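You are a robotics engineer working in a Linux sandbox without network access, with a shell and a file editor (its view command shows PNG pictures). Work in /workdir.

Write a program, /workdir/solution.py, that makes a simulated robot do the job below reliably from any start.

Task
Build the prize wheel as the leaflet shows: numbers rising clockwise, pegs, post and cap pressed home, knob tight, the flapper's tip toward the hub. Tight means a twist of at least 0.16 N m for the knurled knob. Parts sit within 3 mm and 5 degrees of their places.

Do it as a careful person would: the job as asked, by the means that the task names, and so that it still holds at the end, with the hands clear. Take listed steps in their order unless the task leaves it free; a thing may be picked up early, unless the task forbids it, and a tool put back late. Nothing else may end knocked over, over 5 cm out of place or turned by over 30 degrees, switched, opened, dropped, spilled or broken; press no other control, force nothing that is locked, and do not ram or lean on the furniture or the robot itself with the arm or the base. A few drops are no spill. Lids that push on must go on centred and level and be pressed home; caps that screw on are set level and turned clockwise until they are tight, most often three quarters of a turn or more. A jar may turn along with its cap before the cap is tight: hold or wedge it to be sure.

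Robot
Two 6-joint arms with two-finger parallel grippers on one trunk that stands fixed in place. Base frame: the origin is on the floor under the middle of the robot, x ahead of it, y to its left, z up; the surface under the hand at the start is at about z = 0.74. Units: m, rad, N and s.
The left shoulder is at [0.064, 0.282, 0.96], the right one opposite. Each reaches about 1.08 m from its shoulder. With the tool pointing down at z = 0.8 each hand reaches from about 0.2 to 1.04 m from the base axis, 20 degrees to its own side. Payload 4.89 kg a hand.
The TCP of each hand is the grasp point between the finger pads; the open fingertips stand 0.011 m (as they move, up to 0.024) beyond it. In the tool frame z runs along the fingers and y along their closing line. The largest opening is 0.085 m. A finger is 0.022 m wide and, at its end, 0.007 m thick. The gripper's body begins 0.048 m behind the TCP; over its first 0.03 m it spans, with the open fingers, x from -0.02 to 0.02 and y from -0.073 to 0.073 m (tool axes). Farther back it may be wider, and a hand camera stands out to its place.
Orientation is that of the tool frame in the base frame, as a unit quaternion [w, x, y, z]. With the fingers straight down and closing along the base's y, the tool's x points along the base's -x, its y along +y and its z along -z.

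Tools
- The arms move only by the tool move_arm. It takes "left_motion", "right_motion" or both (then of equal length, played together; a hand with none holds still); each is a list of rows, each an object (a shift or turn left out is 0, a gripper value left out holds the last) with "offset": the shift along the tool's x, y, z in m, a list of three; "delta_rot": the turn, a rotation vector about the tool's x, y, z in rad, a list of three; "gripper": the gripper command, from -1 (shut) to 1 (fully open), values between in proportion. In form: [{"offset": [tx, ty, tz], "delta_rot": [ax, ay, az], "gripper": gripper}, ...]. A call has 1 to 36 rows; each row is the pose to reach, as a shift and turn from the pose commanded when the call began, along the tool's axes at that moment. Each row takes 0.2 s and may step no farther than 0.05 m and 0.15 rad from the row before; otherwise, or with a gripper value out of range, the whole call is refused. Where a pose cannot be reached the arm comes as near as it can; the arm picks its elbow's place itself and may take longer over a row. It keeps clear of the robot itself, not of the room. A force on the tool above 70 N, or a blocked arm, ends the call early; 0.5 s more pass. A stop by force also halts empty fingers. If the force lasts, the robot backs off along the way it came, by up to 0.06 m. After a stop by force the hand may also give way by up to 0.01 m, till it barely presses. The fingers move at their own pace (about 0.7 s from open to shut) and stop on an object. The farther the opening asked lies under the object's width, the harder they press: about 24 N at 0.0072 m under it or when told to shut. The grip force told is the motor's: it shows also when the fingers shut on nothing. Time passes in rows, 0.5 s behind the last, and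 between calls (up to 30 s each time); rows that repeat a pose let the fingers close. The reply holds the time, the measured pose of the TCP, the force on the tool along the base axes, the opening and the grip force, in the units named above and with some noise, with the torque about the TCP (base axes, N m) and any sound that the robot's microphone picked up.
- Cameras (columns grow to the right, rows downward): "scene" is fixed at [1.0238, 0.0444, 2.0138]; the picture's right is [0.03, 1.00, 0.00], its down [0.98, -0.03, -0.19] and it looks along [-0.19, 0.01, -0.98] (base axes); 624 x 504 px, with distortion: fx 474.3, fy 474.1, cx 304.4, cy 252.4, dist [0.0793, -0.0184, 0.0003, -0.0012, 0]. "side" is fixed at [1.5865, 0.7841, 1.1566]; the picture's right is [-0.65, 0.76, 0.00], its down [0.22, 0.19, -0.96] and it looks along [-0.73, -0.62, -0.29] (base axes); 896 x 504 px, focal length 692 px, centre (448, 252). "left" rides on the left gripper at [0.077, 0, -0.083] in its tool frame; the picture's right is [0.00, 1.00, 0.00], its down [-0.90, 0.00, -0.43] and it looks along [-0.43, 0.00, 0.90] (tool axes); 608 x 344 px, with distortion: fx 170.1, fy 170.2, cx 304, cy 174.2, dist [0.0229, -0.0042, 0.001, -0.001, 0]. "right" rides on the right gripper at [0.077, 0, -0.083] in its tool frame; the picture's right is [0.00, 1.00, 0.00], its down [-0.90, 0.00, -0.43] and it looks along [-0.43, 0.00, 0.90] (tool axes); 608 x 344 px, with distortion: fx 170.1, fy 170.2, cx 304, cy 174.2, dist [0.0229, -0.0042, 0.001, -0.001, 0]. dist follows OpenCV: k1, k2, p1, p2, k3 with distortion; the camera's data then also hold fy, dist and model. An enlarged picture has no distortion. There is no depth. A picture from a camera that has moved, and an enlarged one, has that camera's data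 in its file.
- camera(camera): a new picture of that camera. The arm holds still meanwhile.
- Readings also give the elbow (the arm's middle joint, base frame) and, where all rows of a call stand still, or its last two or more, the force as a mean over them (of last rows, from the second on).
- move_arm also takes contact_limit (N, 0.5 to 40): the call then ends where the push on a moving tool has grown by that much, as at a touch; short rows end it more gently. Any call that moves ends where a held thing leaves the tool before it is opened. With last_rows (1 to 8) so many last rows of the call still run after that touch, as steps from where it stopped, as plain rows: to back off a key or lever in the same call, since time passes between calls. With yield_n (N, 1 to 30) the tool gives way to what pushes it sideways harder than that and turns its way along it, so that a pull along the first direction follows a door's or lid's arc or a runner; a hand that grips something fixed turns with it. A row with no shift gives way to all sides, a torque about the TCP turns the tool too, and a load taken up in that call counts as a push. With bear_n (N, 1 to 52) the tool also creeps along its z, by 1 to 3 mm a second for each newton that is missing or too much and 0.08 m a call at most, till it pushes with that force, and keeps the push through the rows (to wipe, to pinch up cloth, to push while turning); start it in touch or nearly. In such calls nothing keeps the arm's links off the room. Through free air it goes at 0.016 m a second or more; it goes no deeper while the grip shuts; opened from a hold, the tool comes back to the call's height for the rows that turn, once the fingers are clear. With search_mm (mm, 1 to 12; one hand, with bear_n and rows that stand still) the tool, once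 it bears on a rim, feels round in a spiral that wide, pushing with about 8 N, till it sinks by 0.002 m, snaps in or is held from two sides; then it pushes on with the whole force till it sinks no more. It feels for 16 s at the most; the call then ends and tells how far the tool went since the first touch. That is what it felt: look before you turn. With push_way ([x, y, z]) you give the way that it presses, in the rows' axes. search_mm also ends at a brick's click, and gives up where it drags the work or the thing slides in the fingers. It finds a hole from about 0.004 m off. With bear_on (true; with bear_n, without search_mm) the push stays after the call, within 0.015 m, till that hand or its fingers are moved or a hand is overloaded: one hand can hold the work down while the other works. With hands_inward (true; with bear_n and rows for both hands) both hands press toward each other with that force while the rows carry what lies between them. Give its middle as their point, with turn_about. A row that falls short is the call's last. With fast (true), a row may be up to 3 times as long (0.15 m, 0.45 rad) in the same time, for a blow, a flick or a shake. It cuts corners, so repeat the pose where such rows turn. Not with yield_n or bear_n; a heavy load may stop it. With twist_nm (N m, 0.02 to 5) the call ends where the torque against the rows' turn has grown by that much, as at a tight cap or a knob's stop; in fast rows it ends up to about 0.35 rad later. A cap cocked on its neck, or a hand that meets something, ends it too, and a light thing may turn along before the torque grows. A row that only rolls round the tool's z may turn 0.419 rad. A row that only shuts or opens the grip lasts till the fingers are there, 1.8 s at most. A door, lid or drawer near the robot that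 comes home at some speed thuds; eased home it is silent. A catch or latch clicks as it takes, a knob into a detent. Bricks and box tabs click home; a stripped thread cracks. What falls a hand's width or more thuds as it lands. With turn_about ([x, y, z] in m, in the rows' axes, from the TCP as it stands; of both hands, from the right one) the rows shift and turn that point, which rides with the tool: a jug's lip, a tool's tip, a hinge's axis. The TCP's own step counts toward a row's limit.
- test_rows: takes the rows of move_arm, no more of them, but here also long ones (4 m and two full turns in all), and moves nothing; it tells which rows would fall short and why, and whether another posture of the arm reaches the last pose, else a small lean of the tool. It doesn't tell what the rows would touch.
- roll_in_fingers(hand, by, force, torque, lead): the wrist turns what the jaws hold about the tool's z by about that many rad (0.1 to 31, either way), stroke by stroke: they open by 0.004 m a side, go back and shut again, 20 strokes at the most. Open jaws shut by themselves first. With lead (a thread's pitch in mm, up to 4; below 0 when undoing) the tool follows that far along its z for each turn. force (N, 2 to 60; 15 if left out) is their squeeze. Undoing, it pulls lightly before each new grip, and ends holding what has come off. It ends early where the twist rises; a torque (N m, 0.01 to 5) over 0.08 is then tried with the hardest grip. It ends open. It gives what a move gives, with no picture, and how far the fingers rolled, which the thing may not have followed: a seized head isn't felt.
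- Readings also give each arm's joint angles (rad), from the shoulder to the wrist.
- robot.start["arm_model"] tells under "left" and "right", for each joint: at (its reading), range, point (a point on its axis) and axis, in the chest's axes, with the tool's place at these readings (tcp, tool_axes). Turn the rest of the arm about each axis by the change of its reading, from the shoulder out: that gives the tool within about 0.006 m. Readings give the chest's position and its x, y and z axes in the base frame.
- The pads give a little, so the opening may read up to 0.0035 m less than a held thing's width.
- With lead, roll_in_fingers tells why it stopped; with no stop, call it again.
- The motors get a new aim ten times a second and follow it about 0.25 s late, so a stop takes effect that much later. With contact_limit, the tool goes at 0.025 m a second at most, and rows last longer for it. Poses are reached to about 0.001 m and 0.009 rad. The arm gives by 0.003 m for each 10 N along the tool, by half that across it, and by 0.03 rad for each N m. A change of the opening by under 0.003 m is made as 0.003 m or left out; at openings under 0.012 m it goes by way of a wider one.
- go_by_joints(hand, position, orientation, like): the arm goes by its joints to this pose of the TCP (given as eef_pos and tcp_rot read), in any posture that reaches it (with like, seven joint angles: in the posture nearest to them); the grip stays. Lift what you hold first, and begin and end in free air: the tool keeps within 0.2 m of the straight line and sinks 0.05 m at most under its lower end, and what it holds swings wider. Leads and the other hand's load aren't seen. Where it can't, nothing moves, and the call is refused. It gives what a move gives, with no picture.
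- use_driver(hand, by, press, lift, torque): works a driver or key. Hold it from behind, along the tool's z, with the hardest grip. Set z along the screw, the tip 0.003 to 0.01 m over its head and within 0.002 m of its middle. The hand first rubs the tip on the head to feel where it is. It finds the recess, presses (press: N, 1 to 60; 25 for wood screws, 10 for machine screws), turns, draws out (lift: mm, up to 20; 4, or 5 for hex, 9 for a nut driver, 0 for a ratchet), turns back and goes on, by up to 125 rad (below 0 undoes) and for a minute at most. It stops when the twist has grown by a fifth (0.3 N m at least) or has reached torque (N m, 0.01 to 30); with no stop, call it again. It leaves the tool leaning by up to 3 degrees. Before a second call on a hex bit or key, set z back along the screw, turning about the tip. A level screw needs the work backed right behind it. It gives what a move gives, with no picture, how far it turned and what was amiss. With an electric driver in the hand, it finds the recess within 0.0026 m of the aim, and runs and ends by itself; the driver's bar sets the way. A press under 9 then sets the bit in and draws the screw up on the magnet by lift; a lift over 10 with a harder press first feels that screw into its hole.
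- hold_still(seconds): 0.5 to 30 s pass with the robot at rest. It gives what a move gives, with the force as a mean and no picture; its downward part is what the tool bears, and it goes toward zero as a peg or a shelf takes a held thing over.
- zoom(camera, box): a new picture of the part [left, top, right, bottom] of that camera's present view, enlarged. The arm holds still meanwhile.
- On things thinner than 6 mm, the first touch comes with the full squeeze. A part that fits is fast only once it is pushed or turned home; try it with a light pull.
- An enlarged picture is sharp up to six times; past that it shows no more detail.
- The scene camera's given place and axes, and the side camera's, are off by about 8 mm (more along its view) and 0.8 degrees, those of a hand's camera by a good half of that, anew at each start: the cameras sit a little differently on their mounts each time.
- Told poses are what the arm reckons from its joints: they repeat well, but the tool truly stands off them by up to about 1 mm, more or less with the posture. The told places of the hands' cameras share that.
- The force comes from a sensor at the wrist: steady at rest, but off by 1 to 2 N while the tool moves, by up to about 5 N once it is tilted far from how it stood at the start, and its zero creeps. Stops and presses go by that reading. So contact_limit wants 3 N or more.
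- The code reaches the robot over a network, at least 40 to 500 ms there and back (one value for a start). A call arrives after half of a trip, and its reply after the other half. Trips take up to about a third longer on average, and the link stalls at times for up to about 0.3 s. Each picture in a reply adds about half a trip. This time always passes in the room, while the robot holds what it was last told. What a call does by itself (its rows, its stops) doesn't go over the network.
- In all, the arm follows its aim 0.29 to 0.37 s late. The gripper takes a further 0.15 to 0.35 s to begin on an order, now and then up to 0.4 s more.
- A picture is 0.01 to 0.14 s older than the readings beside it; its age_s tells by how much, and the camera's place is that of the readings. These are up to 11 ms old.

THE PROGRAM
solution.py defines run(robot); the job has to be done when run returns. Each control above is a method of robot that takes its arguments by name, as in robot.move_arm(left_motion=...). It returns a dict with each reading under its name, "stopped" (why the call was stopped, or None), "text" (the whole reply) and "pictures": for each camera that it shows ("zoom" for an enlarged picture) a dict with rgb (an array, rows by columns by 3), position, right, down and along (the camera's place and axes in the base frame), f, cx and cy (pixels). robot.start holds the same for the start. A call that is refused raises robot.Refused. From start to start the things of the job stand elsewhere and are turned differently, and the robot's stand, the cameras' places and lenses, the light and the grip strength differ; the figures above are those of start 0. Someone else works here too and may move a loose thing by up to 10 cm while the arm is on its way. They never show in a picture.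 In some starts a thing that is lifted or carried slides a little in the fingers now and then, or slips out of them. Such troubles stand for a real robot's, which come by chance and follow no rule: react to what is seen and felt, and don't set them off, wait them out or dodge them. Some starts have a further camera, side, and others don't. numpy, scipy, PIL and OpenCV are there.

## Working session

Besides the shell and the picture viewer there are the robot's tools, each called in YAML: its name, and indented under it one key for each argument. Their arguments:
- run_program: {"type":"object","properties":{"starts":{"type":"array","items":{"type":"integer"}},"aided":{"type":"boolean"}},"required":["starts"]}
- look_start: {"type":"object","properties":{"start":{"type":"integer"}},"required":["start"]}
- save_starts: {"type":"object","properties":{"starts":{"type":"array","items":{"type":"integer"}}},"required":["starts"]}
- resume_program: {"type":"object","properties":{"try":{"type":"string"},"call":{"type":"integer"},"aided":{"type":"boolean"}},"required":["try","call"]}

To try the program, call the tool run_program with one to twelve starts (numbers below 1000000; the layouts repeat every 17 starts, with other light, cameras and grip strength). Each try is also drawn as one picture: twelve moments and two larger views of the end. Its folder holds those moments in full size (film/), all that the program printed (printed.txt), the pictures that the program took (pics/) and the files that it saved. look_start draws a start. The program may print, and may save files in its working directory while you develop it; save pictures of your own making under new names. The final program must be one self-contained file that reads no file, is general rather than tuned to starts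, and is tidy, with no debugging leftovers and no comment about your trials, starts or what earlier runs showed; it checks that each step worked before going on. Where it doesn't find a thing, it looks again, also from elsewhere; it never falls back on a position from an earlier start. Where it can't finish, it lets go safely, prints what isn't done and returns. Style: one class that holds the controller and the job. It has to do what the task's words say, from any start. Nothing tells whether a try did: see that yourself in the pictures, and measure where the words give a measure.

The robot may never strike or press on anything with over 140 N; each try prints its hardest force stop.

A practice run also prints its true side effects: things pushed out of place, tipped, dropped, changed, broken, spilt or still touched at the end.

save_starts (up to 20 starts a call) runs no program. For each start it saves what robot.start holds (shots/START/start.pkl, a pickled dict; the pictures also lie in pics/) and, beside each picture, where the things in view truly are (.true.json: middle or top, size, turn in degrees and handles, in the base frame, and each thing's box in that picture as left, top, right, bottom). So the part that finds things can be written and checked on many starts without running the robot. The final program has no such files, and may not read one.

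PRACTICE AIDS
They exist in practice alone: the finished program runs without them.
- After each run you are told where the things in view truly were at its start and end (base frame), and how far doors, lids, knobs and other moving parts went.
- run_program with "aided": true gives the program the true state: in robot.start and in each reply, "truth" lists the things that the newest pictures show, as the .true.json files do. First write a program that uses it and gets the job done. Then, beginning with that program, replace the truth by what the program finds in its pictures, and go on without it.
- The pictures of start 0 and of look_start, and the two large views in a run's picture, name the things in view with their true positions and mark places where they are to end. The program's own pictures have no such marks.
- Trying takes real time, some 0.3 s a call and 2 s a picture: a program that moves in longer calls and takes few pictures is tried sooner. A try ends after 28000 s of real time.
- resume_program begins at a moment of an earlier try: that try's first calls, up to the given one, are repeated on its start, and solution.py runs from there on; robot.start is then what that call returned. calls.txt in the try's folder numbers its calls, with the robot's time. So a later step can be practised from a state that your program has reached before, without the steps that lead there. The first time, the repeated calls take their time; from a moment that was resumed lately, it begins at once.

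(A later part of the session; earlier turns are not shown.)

run_program:
  starts: [0,1,2,3,4,5,6,7,8,9,10,11]

```text
start 0: the program ran to its end; ended at 31 s after 36 calls; force stops 0; side effects: none; picture: runs/006_start0/film.png
truly, at the start (base frame, m): thrust bearing middle [0.986, 0.152, 0.745], turned -78.0 degrees; wooden wheel middle [0.892, -0.356, 0.752], turned -171.0 degrees; red segment middle [0.587, 0.289, 0.746], turned -137.0 degrees; yellow segment middle [0.529, 0.459, 0.746], turned -18.0 degrees; green segment middle [0.694, 0.461, 0.746], turned -76.0 degrees; white segment middle [0.73, 0.288, 0.746], turned 101.0 degrees; blue segment middle [0.933, 0.394, 0.746], turned 153.0 degrees; orange segment middle [0.903, 0.281, 0.746], turned -147.0 degrees; hub cover middle [0.48, -0.439, 0.748], turned 178.0 degrees; red flapper middle [0.706, 0.197, 0.745], turned 40.0 degrees; brass peg middle [0.805, -0.167, 0.745], turned 94.0 degrees; brass peg middle [0.597, -0.317, 0.745], turned -128.0 degrees; brass peg middle [0.566, 0.095, 0.745], turned 177.0 degrees; brass peg middle [0.668, -0.164, 0.745], turned -170.0 degrees; brass peg middle [0.622, -0.095, 0.745], turned -81.0 degrees; brass peg middle [0.606, -0.248, 0.745], turned 66.0 degrees
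truly, at the end (base frame, m): thrust bearing middle [0.986, 0.152, 0.745], turned -78.0 degrees; wooden wheel middle [0.892, -0.356, 0.752], turned -171.0 degrees; red segment middle [0.587, 0.289, 0.746], turned -137.0 degrees; yellow segment middle [0.529, 0.459, 0.746], turned -18.0 degrees; green segment middle [0.694, 0.461, 0.746], turned -76.0 degrees; white segment middle [0.73, 0.288, 0.746], turned 101.0 degrees; blue segment middle [0.933, 0.394, 0.746], turned 153.0 degrees; orange segment middle [0.903, 0.281, 0.746], turned -147.0 degrees; hub cover middle [0.48, -0.439, 0.748], turned 178.0 degrees; red flapper middle [0.706, 0.197, 0.745], turned 40.0 degrees; brass peg middle [0.805, -0.167, 0.745], turned 94.0 degrees; brass peg middle [0.597, -0.317, 0.745], turned -128.0 degrees; brass peg middle [0.566, 0.095, 0.745], turned 177.0 degrees; brass peg middle [0.668, -0.164, 0.745], turned -170.0 degrees; brass peg middle [0.622, -0.095, 0.745], turned -81.0 degrees; brass peg middle [0.606, -0.248, 0.745], turned 66.0 degrees
left go [0.6433 0.3045 1.12  ] err [-0.1  0.  -0.3] [0. 0. 0.] F [0.5, 0.2, 0.1] w 0.0852 0.0 None t 1.1 real 1.0 []
left go [0.42 0.45 1.12] err [ 0.4 -0.1  0.2] [0.002 0.    0.   ] F [0.9, -0.1, 0.0] w 0.0852 0.0 None t 3.5 real 1.6 []
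right go [ 0.5412 -0.1445  1.12  ] err [ 0.2 -0.2  0.2] [-0.002  0.     0.   ] F [-0.5, -0.3, -0.1] w 0.0852 0.0 None t 4.8 real 1.1 []
right go [ 0.42 -0.45  1.12] err [-0.5  0.4  0.9] [-0.002  0.     0.   ] F [-0.4, 0.6, -0.6] w 0.0852 0.0 None t 7.5 real 1.9 []
jump [0.42, 0.4501, 1.1171] [0.0, 0.0, 1.0, 0.0]
jump [0.4201, 0.4501, 1.1202] [0.0, 0.0, 1.0, 0.0]
jump [0.4195, 0.45, 1.1173] [0.0, 0.0, 1.0, 0.0]
jump [0.4192, 0.4499, 1.1203] [0.0, 0.0, 1.0, 0.0]
jump [0.4195, 0.451, 1.1172] [0.0, 0.0, 1.0, 0.0]
jump [0.4184, 0.4512, 1.1207] [0.0, 0.0, 1.0, 0.0]
jump [0.4186, 0.4509, 1.1173] [0.0, 0.0, 1.0, 0.0]
jump [0.4184, 0.4509, 1.1205] [0.0, 0.0, 1.0, 0.0]
jump [0.4186, 0.451, 1.1173] [0.0, 0.0, 1.0, 0.0]
jump [0.4184, 0.4511, 1.1203] [0.0, 0.0, 1.0, 0.0]
bob [0.4184, 0.4511, 1.1201] [0.0, 0.0, 1.0, 0.0]
bob [0.4173, 0.4511, 1.1207] [0.0, 0.0, 1.0, 0.0]
bob [0.4171, 0.4515, 1.1205] [0.0, 0.0, 1.0, 0.0]
bob [0.4172, 0.4515, 1.1202] [0.0, 0.0, 1.0, 0.0]
bob [0.4171, 0.4514, 1.1207] [0.0, 0.0, 1.0, 0.0]
bob [0.4172, 0.4514, 1.1203] [0.0, 0.0, 1.0, 0.0]
rot [0.4174, 0.4515, 1.1195] [0.0, 0.0, 1.0, 0.0]
rot [0.4173, 0.4516, 1.1205] [0.0, 0.0, 1.0, 0.0]
rot [0.4172, 0.4518, 1.1192] [-0.001, 0.0, 1.0, -0.004]
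rot [0.4172, 0.4517, 1.1203] [0.0, 0.0, 1.0, -0.004]
rot [0.4174, 0.4517, 1.1193] [0.0, 0.0, 1.0, -0.004]
rot [0.4172, 0.4518, 1.1201] [0.0, 0.0, 1.0, -0.004]

start 1: the program ran to its end; ended at 16 s after 14 calls; force stops 0; side effects: none; picture: runs/006_start1/film.png
truly, at the start (base frame, m): thrust bearing middle [0.416, -0.331, 0.745], turned -111.0 degrees; wooden wheel middle [0.553, 0.374, 0.752], turned 71.0 degrees; red segment middle [0.54, -0.505, 0.746], turned -9.0 degrees; yellow segment middle [0.701, -0.556, 0.746], turned 90.0 degrees; green segment middle [0.725, -0.283, 0.746], turned 172.0 degrees; white segment middle [0.532, -0.267, 0.746], turned -104.0 degrees; blue segment middle [0.767, -0.437, 0.746], turned -172.0 degrees; orange segment middle [0.385, -0.014, 0.746], turned 103.0 degrees; hub cover middle [0.866, 0.307, 0.748], turned 25.0 degrees; red flapper middle [0.746, -0.157, 0.745], turned -77.0 degrees; brass peg middle [0.805, -0.071, 0.745], turned -124.0 degrees; brass peg middle [0.691, 0.109, 0.745], turned 161.0 degrees; brass peg middle [0.537, 0.127, 0.745], turned -147.0 degrees; brass peg middle [0.635, -0.22, 0.745], turned -87.0 degrees; brass peg middle [0.469, -0.14, 0.745], turned 80.0 degrees; brass peg middle [0.817, -0.291, 0.745], turned 50.0 degrees
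truly, at the end (base frame, m): thrust bearing middle [0.416, -0.331, 0.745], turned -111.0 degrees; wooden wheel middle [0.553, 0.374, 0.752], turned 71.0 degrees; red segment middle [0.54, -0.505, 0.746], turned -9.0 degrees; yellow segment middle [0.701, -0.556, 0.746], turned 90.0 degrees; green segment middle [0.725, -0.283, 0.746], turned 172.0 degrees; white segment middle [0.532, -0.267, 0.746], turned -104.0 degrees; blue segment middle [0.767, -0.437, 0.746], turned -172.0 degrees; orange segment middle [0.385, -0.014, 0.746], turned 103.0 degrees; hub cover middle [0.866, 0.307, 0.748], turned 25.0 degrees; red flapper middle [0.746, -0.157, 0.745], turned -77.0 degrees; brass peg middle [0.805, -0.071, 0.745], turned -124.0 degrees; brass peg middle [0.691, 0.109, 0.745], turned 161.0 degrees; brass peg middle [0.537, 0.127, 0.745], turned -147.0 degrees; brass peg middle [0.635, -0.22, 0.745], turned -87.0 degrees; brass peg middle [0.469, -0.14, 0.745], turned 80.0 degrees; brass peg middle [0.817, -0.291, 0.745], turned 50.0 degrees
left go [0.6603 0.2515 1.12  ] err [-0.7  0.3  0. ] [0.    0.    0.002] F [-0.4, -0.3, -0.6] w 0.0853 0.0 None t 1.9 real 1.7 []
left go [0.42 0.45 1.12] err [-0.3 -1.3 -0.3] [ 0.    -0.002  0.002] F [0.4, -0.1, -0.4] w 0.0853 0.0 None t 4.8 real 2.3 []
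right go [ 0.6363 -0.3756  1.12  ] err [-0.2 -0.2 -0.1] [ 0.002 -0.002  0.   ] F [0.6, -0.5, -0.3] w 0.0853 0.1 None t 6.6 real 1.6 []
right go [ 0.42 -0.45  1.12] err [ 0.4  0.3 -0.1] [ 0.002 -0.002  0.   ] F [0.2, -0.2, 0.0] w 0.0853 0.0 None t 9.1 real 2.8 []

start 2: the program ran to its end; ended at 15 s after 14 calls; force stops 0; side effects: none; picture: runs/006_start2/film.png
truly, at the start (base frame, m): thrust bearing middle [0.976, 0.154, 0.745], turned -106.0 degrees; wooden wheel middle [0.827, -0.462, 0.752], turned 86.0 degrees; red segment middle [0.794, 0.141, 0.746], turned 80.0 degrees; yellow segment middle [0.762, 0.296, 0.746], turned -156.0 degrees; green segment middle [0.936, 0.294, 0.746], turned -174.0 degrees; white segment middle [0.714, 0.172, 0.746], turned 87.0 degrees; blue segment middle [0.862, 0.425, 0.746], turned 171.0 degrees; orange segment middle [0.591, 0.32, 0.746], turned 54.0 degrees; hub cover middle [0.525, -0.465, 0.748], turned 61.0 degrees; red flapper middle [0.467, 0.148, 0.745], turned 132.0 degrees; brass peg middle [0.691, -0.29, 0.745], turned -151.0 degrees; brass peg middle [0.587, -0.136, 0.745], turned 39.0 degrees; brass peg middle [0.664, -0.222, 0.745], turned -108.0 degrees; brass peg middle [0.676, 0.068, 0.745], turned -167.0 degrees; brass peg middle [0.861, 0.054, 0.745], turned 23.0 degrees; brass peg middle [0.663, -0.056, 0.745], turned 53.0 degrees
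truly, at the end (base frame, m): thrust bearing middle [0.976, 0.154, 0.745], turned -106.0 degrees; wooden wheel middle [0.827, -0.462, 0.752], turned 86.0 degrees; red segment middle [0.794, 0.141, 0.746], turned 80.0 degrees; yellow segment middle [0.762, 0.296, 0.746], turned -156.0 degrees; green segment middle [0.936, 0.294, 0.746], turned -174.0 degrees; white segment middle [0.714, 0.172, 0.746], turned 87.0 degrees; blue segment middle [0.862, 0.425, 0.746], turned 171.0 degrees; orange segment middle [0.591, 0.32, 0.746], turned 54.0 degrees; hub cover middle [0.525, -0.465, 0.748], turned 61.0 degrees; red flapper middle [0.467, 0.148, 0.745], turned 132.0 degrees; brass peg middle [0.691, -0.29, 0.745], turned -151.0 degrees; brass peg middle [0.587, -0.136, 0.745], turned 39.0 degrees; brass peg middle [0.664, -0.222, 0.745], turned -108.0 degrees; brass peg middle [0.676, 0.068, 0.745], turned -167.0 degrees; brass peg middle [0.861, 0.054, 0.745], turned 23.0 degrees; brass peg middle [0.663, -0.056, 0.745], turned 53.0 degrees
left go [0.537  0.1617 1.12  ] err [0.  0.1 0.5] [ 0.    -0.002  0.   ] F [0.3, 0.2, -0.6] w 0.0851 0.0 None t 1.7 real 1.4 []
left go [0.42 0.45 1.12] err [-0.7 -0.6 -0.1] [ 0.    -0.002  0.   ] F [0.3, -0.2, -0.1] w 0.0851 0.1 None t 4.6 real 2.5 []
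right go [ 0.6248 -0.2753  1.12  ] err [ 0.6 -0.2 -0.4] [0. 0. 0.] F [-0.1, 0.6, -0.8] w 0.0851 0.0 None t 6.7 real 1.5 []
right go [ 0.42 -0.45  1.12] err [-0.7 -0.1  0.4] [0. 0. 0.] F [0.3, 0.6, 0.1] w 0.0851 0.0 None t 9.3 real 3.0 []

start 3: the program ran to its end; ended at 12 s after 14 calls; force stops 0; side effects: none; picture: runs/006_start3/film.png
truly, at the start (base frame, m): thrust bearing middle [0.604, 0.272, 0.745], turned 124.0 degrees; wooden wheel middle [0.815, -0.356, 0.752], turned 45.0 degrees; red segment middle [0.695, 0.282, 0.746], turned 70.0 degrees; yellow segment middle [0.545, 0.463, 0.746], turned -15.0 degrees; green segment middle [0.889, 0.33, 0.746], turned -174.0 degrees; white segment middle [0.438, 0.269, 0.746], turned 66.0 degrees; blue segment middle [0.767, 0.446, 0.746], turned -41.0 degrees; orange segment middle [0.904, 0.123, 0.746], turned 104.0 degrees; hub cover middle [0.504, -0.427, 0.748], turned 161.0 degrees; red flapper middle [0.67, 0.424, 0.745], turned -178.0 degrees; brass peg middle [0.593, -0.328, 0.745], turned -154.0 degrees; brass peg middle [0.494, -0.079, 0.745], turned 46.0 degrees; brass peg middle [0.492, -0.101, 0.745], turned -161.0 degrees; brass peg middle [0.531, -0.312, 0.745], turned -33.0 degrees; brass peg middle [0.622, 0.164, 0.745], turned -46.0 degrees; brass peg middle [0.528, 0.077, 0.745], turned 81.0 degrees
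truly, at the end (base frame, m): thrust bearing middle [0.604, 0.272, 0.745], turned 124.0 degrees; wooden wheel middle [0.815, -0.356, 0.752], turned 45.0 degrees; red segment middle [0.695, 0.282, 0.746], turned 70.0 degrees; yellow segment middle [0.545, 0.463, 0.746], turned -15.0 degrees; green segment middle [0.889, 0.33, 0.746], turned -174.0 degrees; white segment middle [0.438, 0.269, 0.746], turned 66.0 degrees; blue segment middle [0.767, 0.446, 0.746], turned -41.0 degrees; orange segment middle [0.904, 0.123, 0.746], turned 104.0 degrees; hub cover middle [0.504, -0.427, 0.748], turned 161.0 degrees; red flapper middle [0.67, 0.424, 0.745], turned -178.0 degrees; brass peg middle [0.593, -0.328, 0.745], turned -154.0 degrees; brass peg middle [0.494, -0.079, 0.745], turned 46.0 degrees; brass peg middle [0.492, -0.101, 0.745], turned -161.0 degrees; brass peg middle [0.531, -0.312, 0.745], turned -33.0 degrees; brass peg middle [0.622, 0.164, 0.745], turned -46.0 degrees; brass peg middle [0.528, 0.077, 0.745], turned 81.0 degrees
left go [0.4956 0.2623 1.12  ] err [ 0.1  0.  -0.1] [ 0.    -0.002  0.   ] F [0.1, 0.3, -0.5] w 0.0851 0.0 None t 1.5 real 1.4 []
left go [0.42 0.45 1.12] err [-0.1 -0.7 -0.5] [ 0.002 -0.002  0.   ] F [-0.4, -0.1, -0.2] w 0.0851 0.0 None t 3.9 real 2.0 []
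right go [ 0.6496 -0.3005  1.12  ] err [ 0.1 -0.3 -0.5] [0. 0. 0.] F [-0.1, -0.6, -0.2] w 0.0851 0.1 None t 5.7 real 1.5 []
right go [ 0.42 -0.45  1.12] err [-0.7  0.2  0.8] [ 0.    -0.002  0.   ] F [0.3, -0.1, -0.1] w 0.0851 0.1 None t 8.2 real 3.0 []

start 4: the program ran to its end; ended at 10 s after 14 calls; force stops 0; side effects: none; picture: runs/006_start4/film.png
truly, at the start (base frame, m): thrust bearing middle [0.838, 0.269, 0.745], turned 108.0 degrees; wooden wheel middle [0.964, -0.426, 0.752], turned -37.0 degrees; red segment middle [0.999, 0.02, 0.746], turned 147.0 degrees; yellow segment middle [0.733, 0.332, 0.746], turned 89.0 degrees; green segment middle [0.987, 0.363, 0.746], turned 11.0 degrees; white segment middle [0.522, 0.197, 0.746], turned 96.0 degrees; blue segment middle [0.538, 0.331, 0.746], turned 1.0 degrees; orange segment middle [0.694, 0.094, 0.746], turned 75.0 degrees; hub cover middle [0.707, -0.469, 0.748], turned 95.0 degrees; red flapper middle [0.604, -0.012, 0.745], turned 180.0 degrees; brass peg middle [0.665, -0.068, 0.745], turned -98.0 degrees; brass peg middle [0.751, -0.353, 0.745], turned -67.0 degrees; brass peg middle [0.914, -0.071, 0.745], turned 105.0 degrees; brass peg middle [0.702, -0.293, 0.745], turned 158.0 degrees; brass peg middle [0.431, -0.411, 0.745], turned 151.0 degrees; brass peg middle [0.83, 0.078, 0.745], turned 52.0 degrees
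truly, at the end (base frame, m): thrust bearing middle [0.838, 0.269, 0.745], turned 108.0 degrees; wooden wheel middle [0.964, -0.426, 0.752], turned -37.0 degrees; red segment middle [0.999, 0.02, 0.746], turned 147.0 degrees; yellow segment middle [0.733, 0.332, 0.746], turned 89.0 degrees; green segment middle [0.987, 0.363, 0.746], turned 11.0 degrees; white segment middle [0.522, 0.197, 0.746], turned 96.0 degrees; blue segment middle [0.538, 0.331, 0.746], turned 1.0 degrees; orange segment middle [0.694, 0.094, 0.746], turned 75.0 degrees; hub cover middle [0.707, -0.469, 0.748], turned 95.0 degrees; red flapper middle [0.604, -0.012, 0.745], turned 180.0 degrees; brass peg middle [0.665, -0.068, 0.745], turned -98.0 degrees; brass peg middle [0.751, -0.353, 0.745], turned -67.0 degrees; brass peg middle [0.914, -0.071, 0.745], turned 105.0 degrees; brass peg middle [0.702, -0.293, 0.745], turned 158.0 degrees; brass peg middle [0.431, -0.411, 0.745], turned 151.0 degrees; brass peg middle [0.83, 0.078, 0.745], turned 52.0 degrees
left go [0.6301 0.2326 1.12  ] err [0.1 0.  0.1] [0. 0. 0.] F [0.0, 0.3, -0.4] w 0.0851 0.1 None t 1.6 real 1.2 []
left go [0.42 0.45 1.12] err [ 0.2 -0.1 -0.2] [ 0.    -0.002  0.   ] F [0.1, 0.1, -0.2] w 0.0851 0.0 None t 4.2 real 2.3 []
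right go [ 0.6322 -0.242   1.12  ] err [-0.1 -0.1  0.3] [0. 0. 0.] F [-0.2, 0.0, -0.5] w 0.0851 0.1 None t 5.7 real 1.0 []
right go [ 0.42 -0.45  1.12] err [ 0.2  0.2 -0.6] [0. 0. 0.] F [0.6, -0.1, 0.1] w 0.0851 0.0 None t 8.3 real 2.9 []

start 5: the program ran to its end; ended at 11 s after 14 calls; force stops 0; side effects: none; picture: runs/006_start5/film.png
truly, at the start (base frame, m): thrust bearing middle [0.85, 0.263, 0.745], turned -99.0 degrees; wooden wheel middle [0.938, -0.329, 0.752], turned 37.0 degrees; red segment middle [0.725, 0.292, 0.746], turned 81.0 degrees; yellow segment middle [0.621, 0.488, 0.746], turned -3.0 degrees; green segment middle [0.739, 0.47, 0.746], turned 27.0 degrees; white segment middle [0.502, 0.32, 0.746], turned -56.0 degrees; blue segment middle [0.603, 0.367, 0.746], turned 96.0 degrees; orange segment middle [0.946, 0.374, 0.746], turned -178.0 degrees; hub cover middle [0.558, -0.486, 0.748], turned -159.0 degrees; red flapper middle [0.916, 0.045, 0.745], turned 127.0 degrees; brass peg middle [0.516, -0.255, 0.745], turned 11.0 degrees; brass peg middle [0.622, -0.347, 0.745], turned 167.0 degrees; brass peg middle [0.884, -0.02, 0.745], turned 70.0 degrees; brass peg middle [0.871, -0.072, 0.745], turned 68.0 degrees; brass peg middle [0.687, -0.17, 0.745], turned 28.0 degrees; brass peg middle [0.903, -0.119, 0.745], turned 44.0 degrees
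truly, at the end (base frame, m): thrust bearing middle [0.85, 0.263, 0.745], turned -99.0 degrees; wooden wheel middle [0.938, -0.329, 0.752], turned 37.0 degrees; red segment middle [0.725, 0.292, 0.746], turned 81.0 degrees; yellow segment middle [0.621, 0.488, 0.746], turned -3.0 degrees; green segment middle [0.739, 0.47, 0.746], turned 27.0 degrees; white segment middle [0.502, 0.32, 0.746], turned -56.0 degrees; blue segment middle [0.603, 0.367, 0.746], turned 96.0 degrees; orange segment middle [0.946, 0.374, 0.746], turned -178.0 degrees; hub cover middle [0.558, -0.486, 0.748], turned -159.0 degrees; red flapper middle [0.916, 0.045, 0.745], turned 127.0 degrees; brass peg middle [0.516, -0.255, 0.745], turned 11.0 degrees; brass peg middle [0.622, -0.347, 0.745], turned 167.0 degrees; brass peg middle [0.884, -0.02, 0.745], turned 70.0 degrees; brass peg middle [0.871, -0.072, 0.745], turned 68.0 degrees; brass peg middle [0.687, -0.17, 0.745], turned 28.0 degrees; brass peg middle [0.903, -0.119, 0.745], turned 44.0 degrees
left go [0.6696 0.3796 1.12  ] err [ 0.1 -0.4  0.4] [0. 0. 0.] F [-0.4, 0.0, -0.2] w 0.0853 0.1 None t 1.6 real 1.3 []
left go [0.42 0.45 1.12] err [ 0.4  0.  -1. ] [ 0.    -0.002  0.   ] F [0.6, 0.1, 0.0] w 0.0853 0.1 None t 4.0 real 2.2 []
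right go [ 0.5466 -0.1227  1.12  ] err [-0.3  0.  -0.2] [0. 0. 0.] F [0.3, -0.3, 0.1] w 0.0853 0.1 None t 5.4 real 1.3 []
right go [ 0.42 -0.45  1.12] err [0.2 0.2 0.3] [-0.002  0.     0.   ] F [0.7, 0.0, 0.4] w 0.0853 0.1 None t 8.2 real 3.2 []

start 6: the program ran to its end; ended at 13 s after 14 calls; force stops 0; side effects: none; picture: runs/006_start6/film.png
truly, at the start (base frame, m): thrust bearing middle [0.653, 0.111, 0.745], turned -78.0 degrees; wooden wheel middle [0.82, -0.474, 0.752], turned 84.0 degrees; red segment middle [0.911, 0.077, 0.746], turned 167.0 degrees; yellow segment middle [0.555, 0.198, 0.746], turned -64.0 degrees; green segment middle [0.847, 0.216, 0.746], turned -19.0 degrees; white segment middle [0.686, 0.203, 0.746], turned -17.0 degrees; blue segment middle [1.002, 0.364, 0.746], turned -14.0 degrees; orange segment middle [1.036, 0.174, 0.746], turned 97.0 degrees; hub cover middle [0.595, -0.476, 0.748], turned 112.0 degrees; red flapper middle [0.795, 0.104, 0.745], turned -69.0 degrees; brass peg middle [0.666, -0.08, 0.745], turned 93.0 degrees; brass peg middle [0.704, 0.066, 0.745], turned 81.0 degrees; brass peg middle [0.607, -0.039, 0.745], turned -126.0 degrees; brass peg middle [0.591, 0.047, 0.745], turned 158.0 degrees; brass peg middle [0.741, 0.063, 0.745], turned -80.0 degrees; brass peg middle [0.726, 0.12, 0.745], turned -157.0 degrees
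truly, at the end (base frame, m): thrust bearing middle [0.653, 0.111, 0.745], turned -78.0 degrees; wooden wheel middle [0.82, -0.474, 0.752], turned 84.0 degrees; red segment middle [0.911, 0.077, 0.746], turned 167.0 degrees; yellow segment middle [0.555, 0.198, 0.746], turned -64.0 degrees; green segment middle [0.847, 0.216, 0.746], turned -19.0 degrees; white segment middle [0.686, 0.203, 0.746], turned -17.0 degrees; blue segment middle [1.002, 0.364, 0.746], turned -14.0 degrees; orange segment middle [1.036, 0.174, 0.746], turned 97.0 degrees; hub cover middle [0.595, -0.476, 0.748], turned 112.0 degrees; red flapper middle [0.795, 0.104, 0.745], turned -69.0 degrees; brass peg middle [0.666, -0.08, 0.745], turned 93.0 degrees; brass peg middle [0.704, 0.066, 0.745], turned 81.0 degrees; brass peg middle [0.607, -0.039, 0.745], turned -126.0 degrees; brass peg middle [0.591, 0.047, 0.745], turned 158.0 degrees; brass peg middle [0.741, 0.063, 0.745], turned -80.0 degrees; brass peg middle [0.726, 0.12, 0.745], turned -157.0 degrees
left go [0.5942 0.2338 1.12  ] err [-0.4  0.   0.5] [-0.002  0.     0.002] F [0.1, 0.5, -0.5] w 0.0851 0.0 None t 1.4 real 1.3 []
left go [0.42 0.45 1.12] err [ 0.4 -0.3 -1.3] [0.    0.    0.002] F [0.8, -0.1, 0.1] w 0.0851 0.0 None t 4.0 real 2.0 []
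right go [ 0.6515 -0.4083  1.12  ] err [-0.1 -0.2 -0.3] [ 0.002 -0.002  0.   ] F [-0.3, -0.1, 0.3] w 0.0851 0.0 None t 5.6 real 1.3 []
right go [ 0.42 -0.45  1.12] err [0.3 0.2 0.2] [0.002 0.    0.   ] F [-0.1, 0.0, 0.3] w 0.0851 0.0 None t 8.0 real 2.9 []

start 7: the program ran to its end; ended at 13 s after 14 calls; force stops 0; side effects: none; picture: runs/006_start7/film.png
truly, at the start (base frame, m): thrust bearing middle [0.666, 0.153, 0.745], turned -102.0 degrees; wooden wheel middle [0.957, -0.355, 0.752], turned 163.0 degrees; red segment middle [0.879, 0.238, 0.746], turned 107.0 degrees; yellow segment middle [1.06, 0.324, 0.746], turned -113.0 degrees; green segment middle [0.88, 0.374, 0.746], turned -176.0 degrees; white segment middle [0.566, 0.213, 0.746], turned 70.0 degrees; blue segment middle [0.706, 0.347, 0.746], turned -32.0 degrees; orange segment middle [1.069, 0.171, 0.746], turned -86.0 degrees; hub cover middle [0.509, -0.391, 0.748], turned 26.0 degrees; red flapper middle [0.606, 0.109, 0.745], turned -100.0 degrees; brass peg middle [0.625, 0.043, 0.745], turned 107.0 degrees; brass peg middle [0.757, -0.34, 0.745], turned 28.0 degrees; brass peg middle [0.952, -0.033, 0.745], turned -34.0 degrees; brass peg middle [0.672, -0.142, 0.745], turned -96.0 degrees; brass peg middle [0.658, -0.335, 0.745], turned -93.0 degrees; brass peg middle [0.699, -0.298, 0.745], turned 88.0 degrees
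truly, at the end (base frame, m): thrust bearing middle [0.666, 0.153, 0.745], turned -102.0 degrees; wooden wheel middle [0.957, -0.355, 0.752], turned 163.0 degrees; red segment middle [0.879, 0.238, 0.746], turned 107.0 degrees; yellow segment middle [1.06, 0.324, 0.746], turned -113.0 degrees; green segment middle [0.88, 0.374, 0.746], turned -176.0 degrees; white segment middle [0.566, 0.213, 0.746], turned 70.0 degrees; blue segment middle [0.706, 0.347, 0.746], turned -32.0 degrees; orange segment middle [1.069, 0.171, 0.746], turned -86.0 degrees; hub cover middle [0.509, -0.391, 0.748], turned 26.0 degrees; red flapper middle [0.606, 0.109, 0.745], turned -100.0 degrees; brass peg middle [0.625, 0.043, 0.745], turned 107.0 degrees; brass peg middle [0.757, -0.34, 0.745], turned 28.0 degrees; brass peg middle [0.952, -0.033, 0.745], turned -34.0 degrees; brass peg middle [0.672, -0.142, 0.745], turned -96.0 degrees; brass peg middle [0.658, -0.335, 0.745], turned -93.0 degrees; brass peg middle [0.699, -0.298, 0.745], turned 88.0 degrees
left go [0.6181 0.2148 1.12  ] err [0.  0.  0.4] [0. 0. 0.] F [0.2, 0.3, -0.4] w 0.0851 0.1 None t 1.4 real 1.3 []
left go [0.42 0.45 1.12] err [ 0.3 -0.3 -0.5] [ 0.    -0.002  0.   ] F [0.4, -0.1, -0.1] w 0.0851 0.1 None t 4.2 real 2.3 []
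right go [ 0.6417 -0.229   1.12  ] err [-0.4 -0.1 -0.2] [0. 0. 0.] F [0.2, -0.2, 0.2] w 0.0851 0.1 None t 6.1 real 1.7 []
right go [ 0.42 -0.45  1.12] err [ 0.   0.7 -0.5] [ 0.    -0.002  0.   ] F [0.7, 0.2, 0.4] w 0.0851 0.2 None t 8.8 real 3.1 []

start 8: the program ran to its end; ended at 10 s after 14 calls; force stops 0; side effects: none; picture: runs/006_start8/film.png
truly, at the start (base frame, m): thrust bearing middle [0.884, 0.177, 0.745], turned -36.0 degrees; wooden wheel middle [0.81, -0.431, 0.752], turned 87.0 degrees; red segment middle [0.509, 0.217, 0.746], turned -91.0 degrees; yellow segment middle [0.621, 0.387, 0.746], turned 93.0 degrees; green segment middle [0.904, 0.285, 0.746], turned 52.0 degrees; white segment middle [0.713, 0.153, 0.746], turned -35.0 degrees; blue segment middle [0.737, 0.307, 0.746], turned 82.0 degrees; orange segment middle [0.913, -0.009, 0.746], turned 125.0 degrees; hub cover middle [0.561, -0.548, 0.748], turned -67.0 degrees; red flapper middle [0.553, 0.12, 0.745], turned -157.0 degrees; brass peg middle [0.642, -0.283, 0.745], turned 100.0 degrees; brass peg middle [0.521, -0.401, 0.745], turned -31.0 degrees; brass peg middle [0.389, -0.392, 0.745], turned 108.0 degrees; brass peg middle [0.538, 0.027, 0.745], turned -90.0 degrees; brass peg middle [0.836, 0.086, 0.745], turned -177.0 degrees; brass peg middle [0.652, 0.07, 0.745], turned 28.0 degrees
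truly, at the end (base frame, m): thrust bearing middle [0.884, 0.177, 0.745], turned -36.0 degrees; wooden wheel middle [0.81, -0.431, 0.752], turned 87.0 degrees; red segment middle [0.509, 0.217, 0.746], turned -91.0 degrees; yellow segment middle [0.621, 0.387, 0.746], turned 93.0 degrees; green segment middle [0.904, 0.285, 0.746], turned 52.0 degrees; white segment middle [0.713, 0.153, 0.746], turned -35.0 degrees; blue segment middle [0.737, 0.307, 0.746], turned 82.0 degrees; orange segment middle [0.913, -0.009, 0.746], turned 125.0 degrees; hub cover middle [0.561, -0.548, 0.748], turned -67.0 degrees; red flapper middle [0.553, 0.12, 0.745], turned -157.0 degrees; brass peg middle [0.642, -0.283, 0.745], turned 100.0 degrees; brass peg middle [0.521, -0.401, 0.745], turned -31.0 degrees; brass peg middle [0.389, -0.392, 0.745], turned 108.0 degrees; brass peg middle [0.538, 0.027, 0.745], turned -90.0 degrees; brass peg middle [0.836, 0.086, 0.745], turned -177.0 degrees; brass peg middle [0.652, 0.07, 0.745], turned 28.0 degrees
left go [0.5988 0.1587 1.12  ] err [-0.5 -0.3 -0.2] [0. 0. 0.] F [-0.1, -0.2, -0.7] w 0.0853 0.0 None t 1.3 real 1.2 []
left go [0.42 0.45 1.12] err [ 0.1  0.4 -0.4] [ 0.002 -0.002  0.   ] F [0.3, -0.8, -0.9] w 0.0853 0.1 None t 4.1 real 2.0 []
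right go [ 0.5081 -0.3841  1.12  ] err [-0.4  0.1  0. ] [0.    0.002 0.   ] F [-0.8, -0.3, -1.2] w 0.0853 0.2 None t 5.5 real 1.2 []
right go [ 0.42 -0.45  1.12] err [ 0.  -0.1 -0.5] [-0.002  0.002  0.   ] F [0.1, 0.4, -0.4] w 0.0853 0.1 None t 7.1 real 2.2 []

start 9: the program ran to its end; ended at 10 s after 14 calls; force stops 0; side effects: none; picture: runs/006_start9/film.png
truly, at the start (base frame, m): thrust bearing middle [0.991, -0.019, 0.745], turned -81.0 degrees; wooden wheel middle [0.918, -0.498, 0.752], turned -18.0 degrees; red segment middle [0.826, 0.111, 0.746], turned -89.0 degrees; yellow segment middle [0.668, 0.29, 0.746], turned -16.0 degrees; green segment middle [0.845, 0.319, 0.746], turned 87.0 degrees; white segment middle [1.039, 0.219, 0.746], turned -9.0 degrees; blue segment middle [0.964, 0.07, 0.746], turned -172.0 degrees; orange segment middle [0.933, 0.198, 0.746], turned 106.0 degrees; hub cover middle [0.666, -0.574, 0.748], turned 56.0 degrees; red flapper middle [0.72, 0.162, 0.745], turned -40.0 degrees; brass peg middle [0.738, -0.269, 0.745], turned -112.0 degrees; brass peg middle [0.654, -0.453, 0.745], turned -113.0 degrees; brass peg middle [0.667, -0.371, 0.745], turned 85.0 degrees; brass peg middle [0.593, -0.464, 0.745], turned -94.0 degrees; brass peg middle [1.02, -0.126, 0.745], turned 44.0 degrees; brass peg middle [0.645, -0.238, 0.745], turned 133.0 degrees
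truly, at the end (base frame, m): thrust bearing middle [0.991, -0.019, 0.745], turned -81.0 degrees; wooden wheel middle [0.918, -0.498, 0.752], turned -18.0 degrees; red segment middle [0.826, 0.111, 0.746], turned -89.0 degrees; yellow segment middle [0.668, 0.29, 0.746], turned -16.0 degrees; green segment middle [0.845, 0.319, 0.746], turned 87.0 degrees; white segment middle [1.039, 0.219, 0.746], turned -9.0 degrees; blue segment middle [0.964, 0.07, 0.746], turned -172.0 degrees; orange segment middle [0.933, 0.198, 0.746], turned 106.0 degrees; hub cover middle [0.666, -0.574, 0.748], turned 56.0 degrees; red flapper middle [0.72, 0.162, 0.745], turned -40.0 degrees; brass peg middle [0.738, -0.269, 0.745], turned -112.0 degrees; brass peg middle [0.654, -0.453, 0.745], turned -113.0 degrees; brass peg middle [0.667, -0.371, 0.745], turned 85.0 degrees; brass peg middle [0.593, -0.464, 0.745], turned -94.0 degrees; brass peg middle [1.02, -0.126, 0.745], turned 44.0 degrees; brass peg middle [0.645, -0.238, 0.745], turned 133.0 degrees
left go [0.5554 0.08   1.12  ] err [-0.2 -0.2  0.1] [ 0.     0.    -0.002] F [-0.1, 0.2, 0.3] w 0.0851 0.1 None t 1.4 real 1.1 []
left go [0.42 0.45 1.12] err [0.4 0.3 0.3] [ 0.002  0.    -0.002] F [-1.6, -0.4, 0.6] w 0.0851 0.0 None t 4.3 real 2.5 []
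right go [ 0.6572 -0.3751  1.12  ] err [0.  0.  0.6] [0.004 0.    0.   ] F [0.2, 0.1, -0.3] w 0.0851 0.0 None t 5.5 real 1.0 []
right go [ 0.42 -0.45  1.12] err [ 0.1 -0.2 -0.6] [-0.006  0.004  0.   ] F [0.5, 0.4, 0.0] w 0.0851 0.0 None t 7.9 real 2.8 []

start 10: the program ran to its end; ended at 9 s after 14 calls; force stops 0; side effects: none; picture: runs/006_start10/film.png
truly, at the start (base frame, m): thrust bearing middle [0.742, 0.257, 0.745], turned 17.0 degrees; wooden wheel middle [0.842, -0.387, 0.752], turned 74.0 degrees; red segment middle [0.774, 0.438, 0.746], turned 179.0 degrees; yellow segment middle [0.484, 0.271, 0.746], turned -152.0 degrees; green segment middle [0.908, 0.247, 0.746], turned -9.0 degrees; white segment middle [0.611, 0.271, 0.746], turned 146.0 degrees; blue segment middle [0.581, 0.396, 0.746], turned -177.0 degrees; orange segment middle [0.911, 0.448, 0.746], turned -125.0 degrees; hub cover middle [0.591, -0.458, 0.748], turned 42.0 degrees; red flapper middle [0.628, 0.088, 0.745], turned 159.0 degrees; brass peg middle [0.636, -0.244, 0.745], turned -158.0 degrees; brass peg middle [0.866, -0.189, 0.745], turned -133.0 degrees; brass peg middle [0.597, -0.072, 0.745], turned -129.0 degrees; brass peg middle [0.61, 0.171, 0.745], turned 177.0 degrees; brass peg middle [0.945, 0.063, 0.745], turned 27.0 degrees; brass peg middle [0.898, 0.156, 0.745], turned 55.0 degrees
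truly, at the end (base frame, m): thrust bearing middle [0.742, 0.257, 0.745], turned 17.0 degrees; wooden wheel middle [0.842, -0.387, 0.752], turned 74.0 degrees; red segment middle [0.774, 0.438, 0.746], turned 179.0 degrees; yellow segment middle [0.484, 0.271, 0.746], turned -152.0 degrees; green segment middle [0.908, 0.247, 0.746], turned -9.0 degrees; white segment middle [0.611, 0.271, 0.746], turned 146.0 degrees; blue segment middle [0.581, 0.396, 0.746], turned -177.0 degrees; orange segment middle [0.911, 0.448, 0.746], turned -125.0 degrees; hub cover middle [0.591, -0.458, 0.748], turned 42.0 degrees; red flapper middle [0.628, 0.088, 0.745], turned 159.0 degrees; brass peg middle [0.636, -0.244, 0.745], turned -158.0 degrees; brass peg middle [0.866, -0.189, 0.745], turned -133.0 degrees; brass peg middle [0.597, -0.072, 0.745], turned -129.0 degrees; brass peg middle [0.61, 0.171, 0.745], turned 177.0 degrees; brass peg middle [0.945, 0.063, 0.745], turned 27.0 degrees; brass peg middle [0.898, 0.156, 0.745], turned 55.0 degrees
left go [0.59   0.2416 1.12  ] err [ 0.1 -0.1  0.1] [0. 0. 0.] F [0.1, 0.0, 0.2] w 0.0851 0.0 None t 1.5 real 1.2 []
left go [0.42 0.45 1.12] err [ 0.2 -0.5 -0.1] [0.002 0.    0.   ] F [1.2, -0.1, 0.6] w 0.0851 0.1 None t 3.8 real 1.4 []
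right go [ 0.6706 -0.2947  1.12  ] err [ 0.2 -0.2  0. ] [0. 0. 0.] F [-0.1, 0.4, -0.6] w 0.0851 0.0 None t 5.4 real 1.0 []
right go [ 0.42 -0.45  1.12] err [ 0.   0.3 -0.4] [ 0.    -0.002  0.   ] F [0.4, 0.6, 0.1] w 0.0851 0.1 None t 7.9 real 2.7 []

start 11: the program ran to its end; ended at 8 s after 14 calls; force stops 0; side effects: none; picture: runs/006_start11/film.png
truly, at the start (base frame, m): thrust bearing middle [0.922, 0.221, 0.745], turned -43.0 degrees; wooden wheel middle [0.914, -0.446, 0.752], turned -166.0 degrees; red segment middle [0.666, 0.203, 0.746], turned -166.0 degrees; yellow segment middle [0.595, 0.301, 0.746], turned -170.0 degrees; green segment middle [1.005, 0.113, 0.746], turned -108.0 degrees; white segment middle [0.794, 0.147, 0.746], turned -154.0 degrees; blue segment middle [0.967, 0.35, 0.746], turned -69.0 degrees; orange segment middle [0.748, 0.395, 0.746], turned -170.0 degrees; hub cover middle [0.633, -0.508, 0.748], turned 173.0 degrees; red flapper middle [0.914, 0.063, 0.745], turned 70.0 degrees; brass peg middle [0.733, -0.354, 0.745], turned 141.0 degrees; brass peg middle [0.89, -0.27, 0.745], turned -90.0 degrees; brass peg middle [0.743, -0.39, 0.745], turned -118.0 degrees; brass peg middle [0.737, -0.265, 0.745], turned 140.0 degrees; brass peg middle [0.709, 0.06, 0.745], turned -21.0 degrees; brass peg middle [0.563, -0.377, 0.745], turned -166.0 degrees
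truly, at the end (base frame, m): thrust bearing middle [0.922, 0.221, 0.745], turned -43.0 degrees; wooden wheel middle [0.914, -0.446, 0.752], turned -166.0 degrees; red segment middle [0.666, 0.203, 0.746], turned -166.0 degrees; yellow segment middle [0.595, 0.301, 0.746], turned -170.0 degrees; green segment middle [1.005, 0.113, 0.746], turned -108.0 degrees; white segment middle [0.794, 0.147, 0.746], turned -154.0 degrees; blue segment middle [0.967, 0.35, 0.746], turned -69.0 degrees; orange segment middle [0.748, 0.395, 0.746], turned -170.0 degrees; hub cover middle [0.633, -0.508, 0.748], turned 173.0 degrees; red flapper middle [0.914, 0.063, 0.745], turned 70.0 degrees; brass peg middle [0.733, -0.354, 0.745], turned 141.0 degrees; brass peg middle [0.89, -0.27, 0.745], turned -90.0 degrees; brass peg middle [0.743, -0.39, 0.745], turned -118.0 degrees; brass peg middle [0.737, -0.265, 0.745], turned 140.0 degrees; brass peg middle [0.709, 0.06, 0.745], turned -21.0 degrees; brass peg middle [0.563, -0.377, 0.745], turned -166.0 degrees
left go [0.5834 0.2098 1.12  ] err [-0.4 -0.2  0.1] [0. 0. 0.] F [0.2, 0.4, -0.5] w 0.0851 0.0 None t 1.3 real 1.2 []
left go [0.42 0.45 1.12] err [ 0.5  0.2 -0.6] [0.002 0.    0.   ] F [0.2, -0.3, -0.3] w 0.0851 0.1 None t 3.8 real 2.1 []
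right go [ 0.5405 -0.3543  1.12  ] err [-0.2 -0.2  0.6] [ 0.002 -0.002  0.   ] F [-0.1, 0.3, -0.1] w 0.0851 0.1 None t 5.0 real 1.2 []
right go [ 0.42 -0.45  1.12] err [ 0.   0.2 -0.7] [-0.006  0.002  0.   ] F [0.3, 0.4, -0.1] w 0.0851 0.0 None t 6.7 real 2.2 []
```

```bash
cd /workdir; ls runs; grep -E "jump|bob|rot" runs/006_start0/printed.txt
```

```text
002_start0
003_start0
004_start0
005_start0
006_start0
006_start1
006_start10
006_start11
006_start2
006_start3
006_start4
006_start5
006_start6
006_start7
006_start8
006_start9
jump [0.42, 0.4501, 1.1171] [0.0, 0.0, 1.0, 0.0]
jump [0.4201, 0.4501, 1.1202] [0.0, 0.0, 1.0, 0.0]
jump [0.4195, 0.45, 1.1173] [0.0, 0.0, 1.0, 0.0]
jump [0.4192, 0.4499, 1.1203] [0.0, 0.0, 1.0, 0.0]
jump [0.4195, 0.451, 1.1172] [0.0, 0.0, 1.0, 0.0]
jump [0.4184, 0.4512, 1.1207] [0.0, 0.0, 1.0, 0.0]
jump [0.4186, 0.4509, 1.1173] [0.0, 0.0, 1.0, 0.0]
jump [0.4184, 0.4509, 1.1205] [0.0, 0.0, 1.0, 0.0]
jump [0.4186, 0.451, 1.1173] [0.0, 0.0, 1.0, 0.0]
jump [0.4184, 0.4511, 1.1203] [0.0, 0.0, 1.0, 0.0]
bob [0.4184, 0.4511, 1.1201] [0.0, 0.0, 1.0, 0.0]
bob [0.4173, 0.4511, 1.1207] [0.0, 0.0, 1.0, 0.0]
bob [0.4171, 0.4515, 1.1205] [0.0, 0.0, 1.0, 0.0]
bob [0.4172, 0.4515, 1.1202] [0.0, 0.0, 1.0, 0.0]
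bob [0.4171, 0.4514, 1.1207] [0.0, 0.0, 1.0, 0.0]
bob [0.4172, 0.4514, 1.1203] [0.0, 0.0, 1.0, 0.0]
rot [0.4174, 0.4515, 1.1195] [0.0, 0.0, 1.0, 0.0]
rot [0.4173, 0.4516, 1.1205] [0.0, 0.0, 1.0, 0.0]
rot [0.4172, 0.4518, 1.1192] [-0.001, 0.0, 1.0, -0.004]
rot [0.4172, 0.4517, 1.1203] [0.0, 0.0, 1.0, -0.004]
rot [0.4174, 0.4517, 1.1193] [0.0, 0.0, 1.0, -0.004]
rot [0.4172, 0.4518, 1.1201] [0.0, 0.0, 1.0, -0.004]
```

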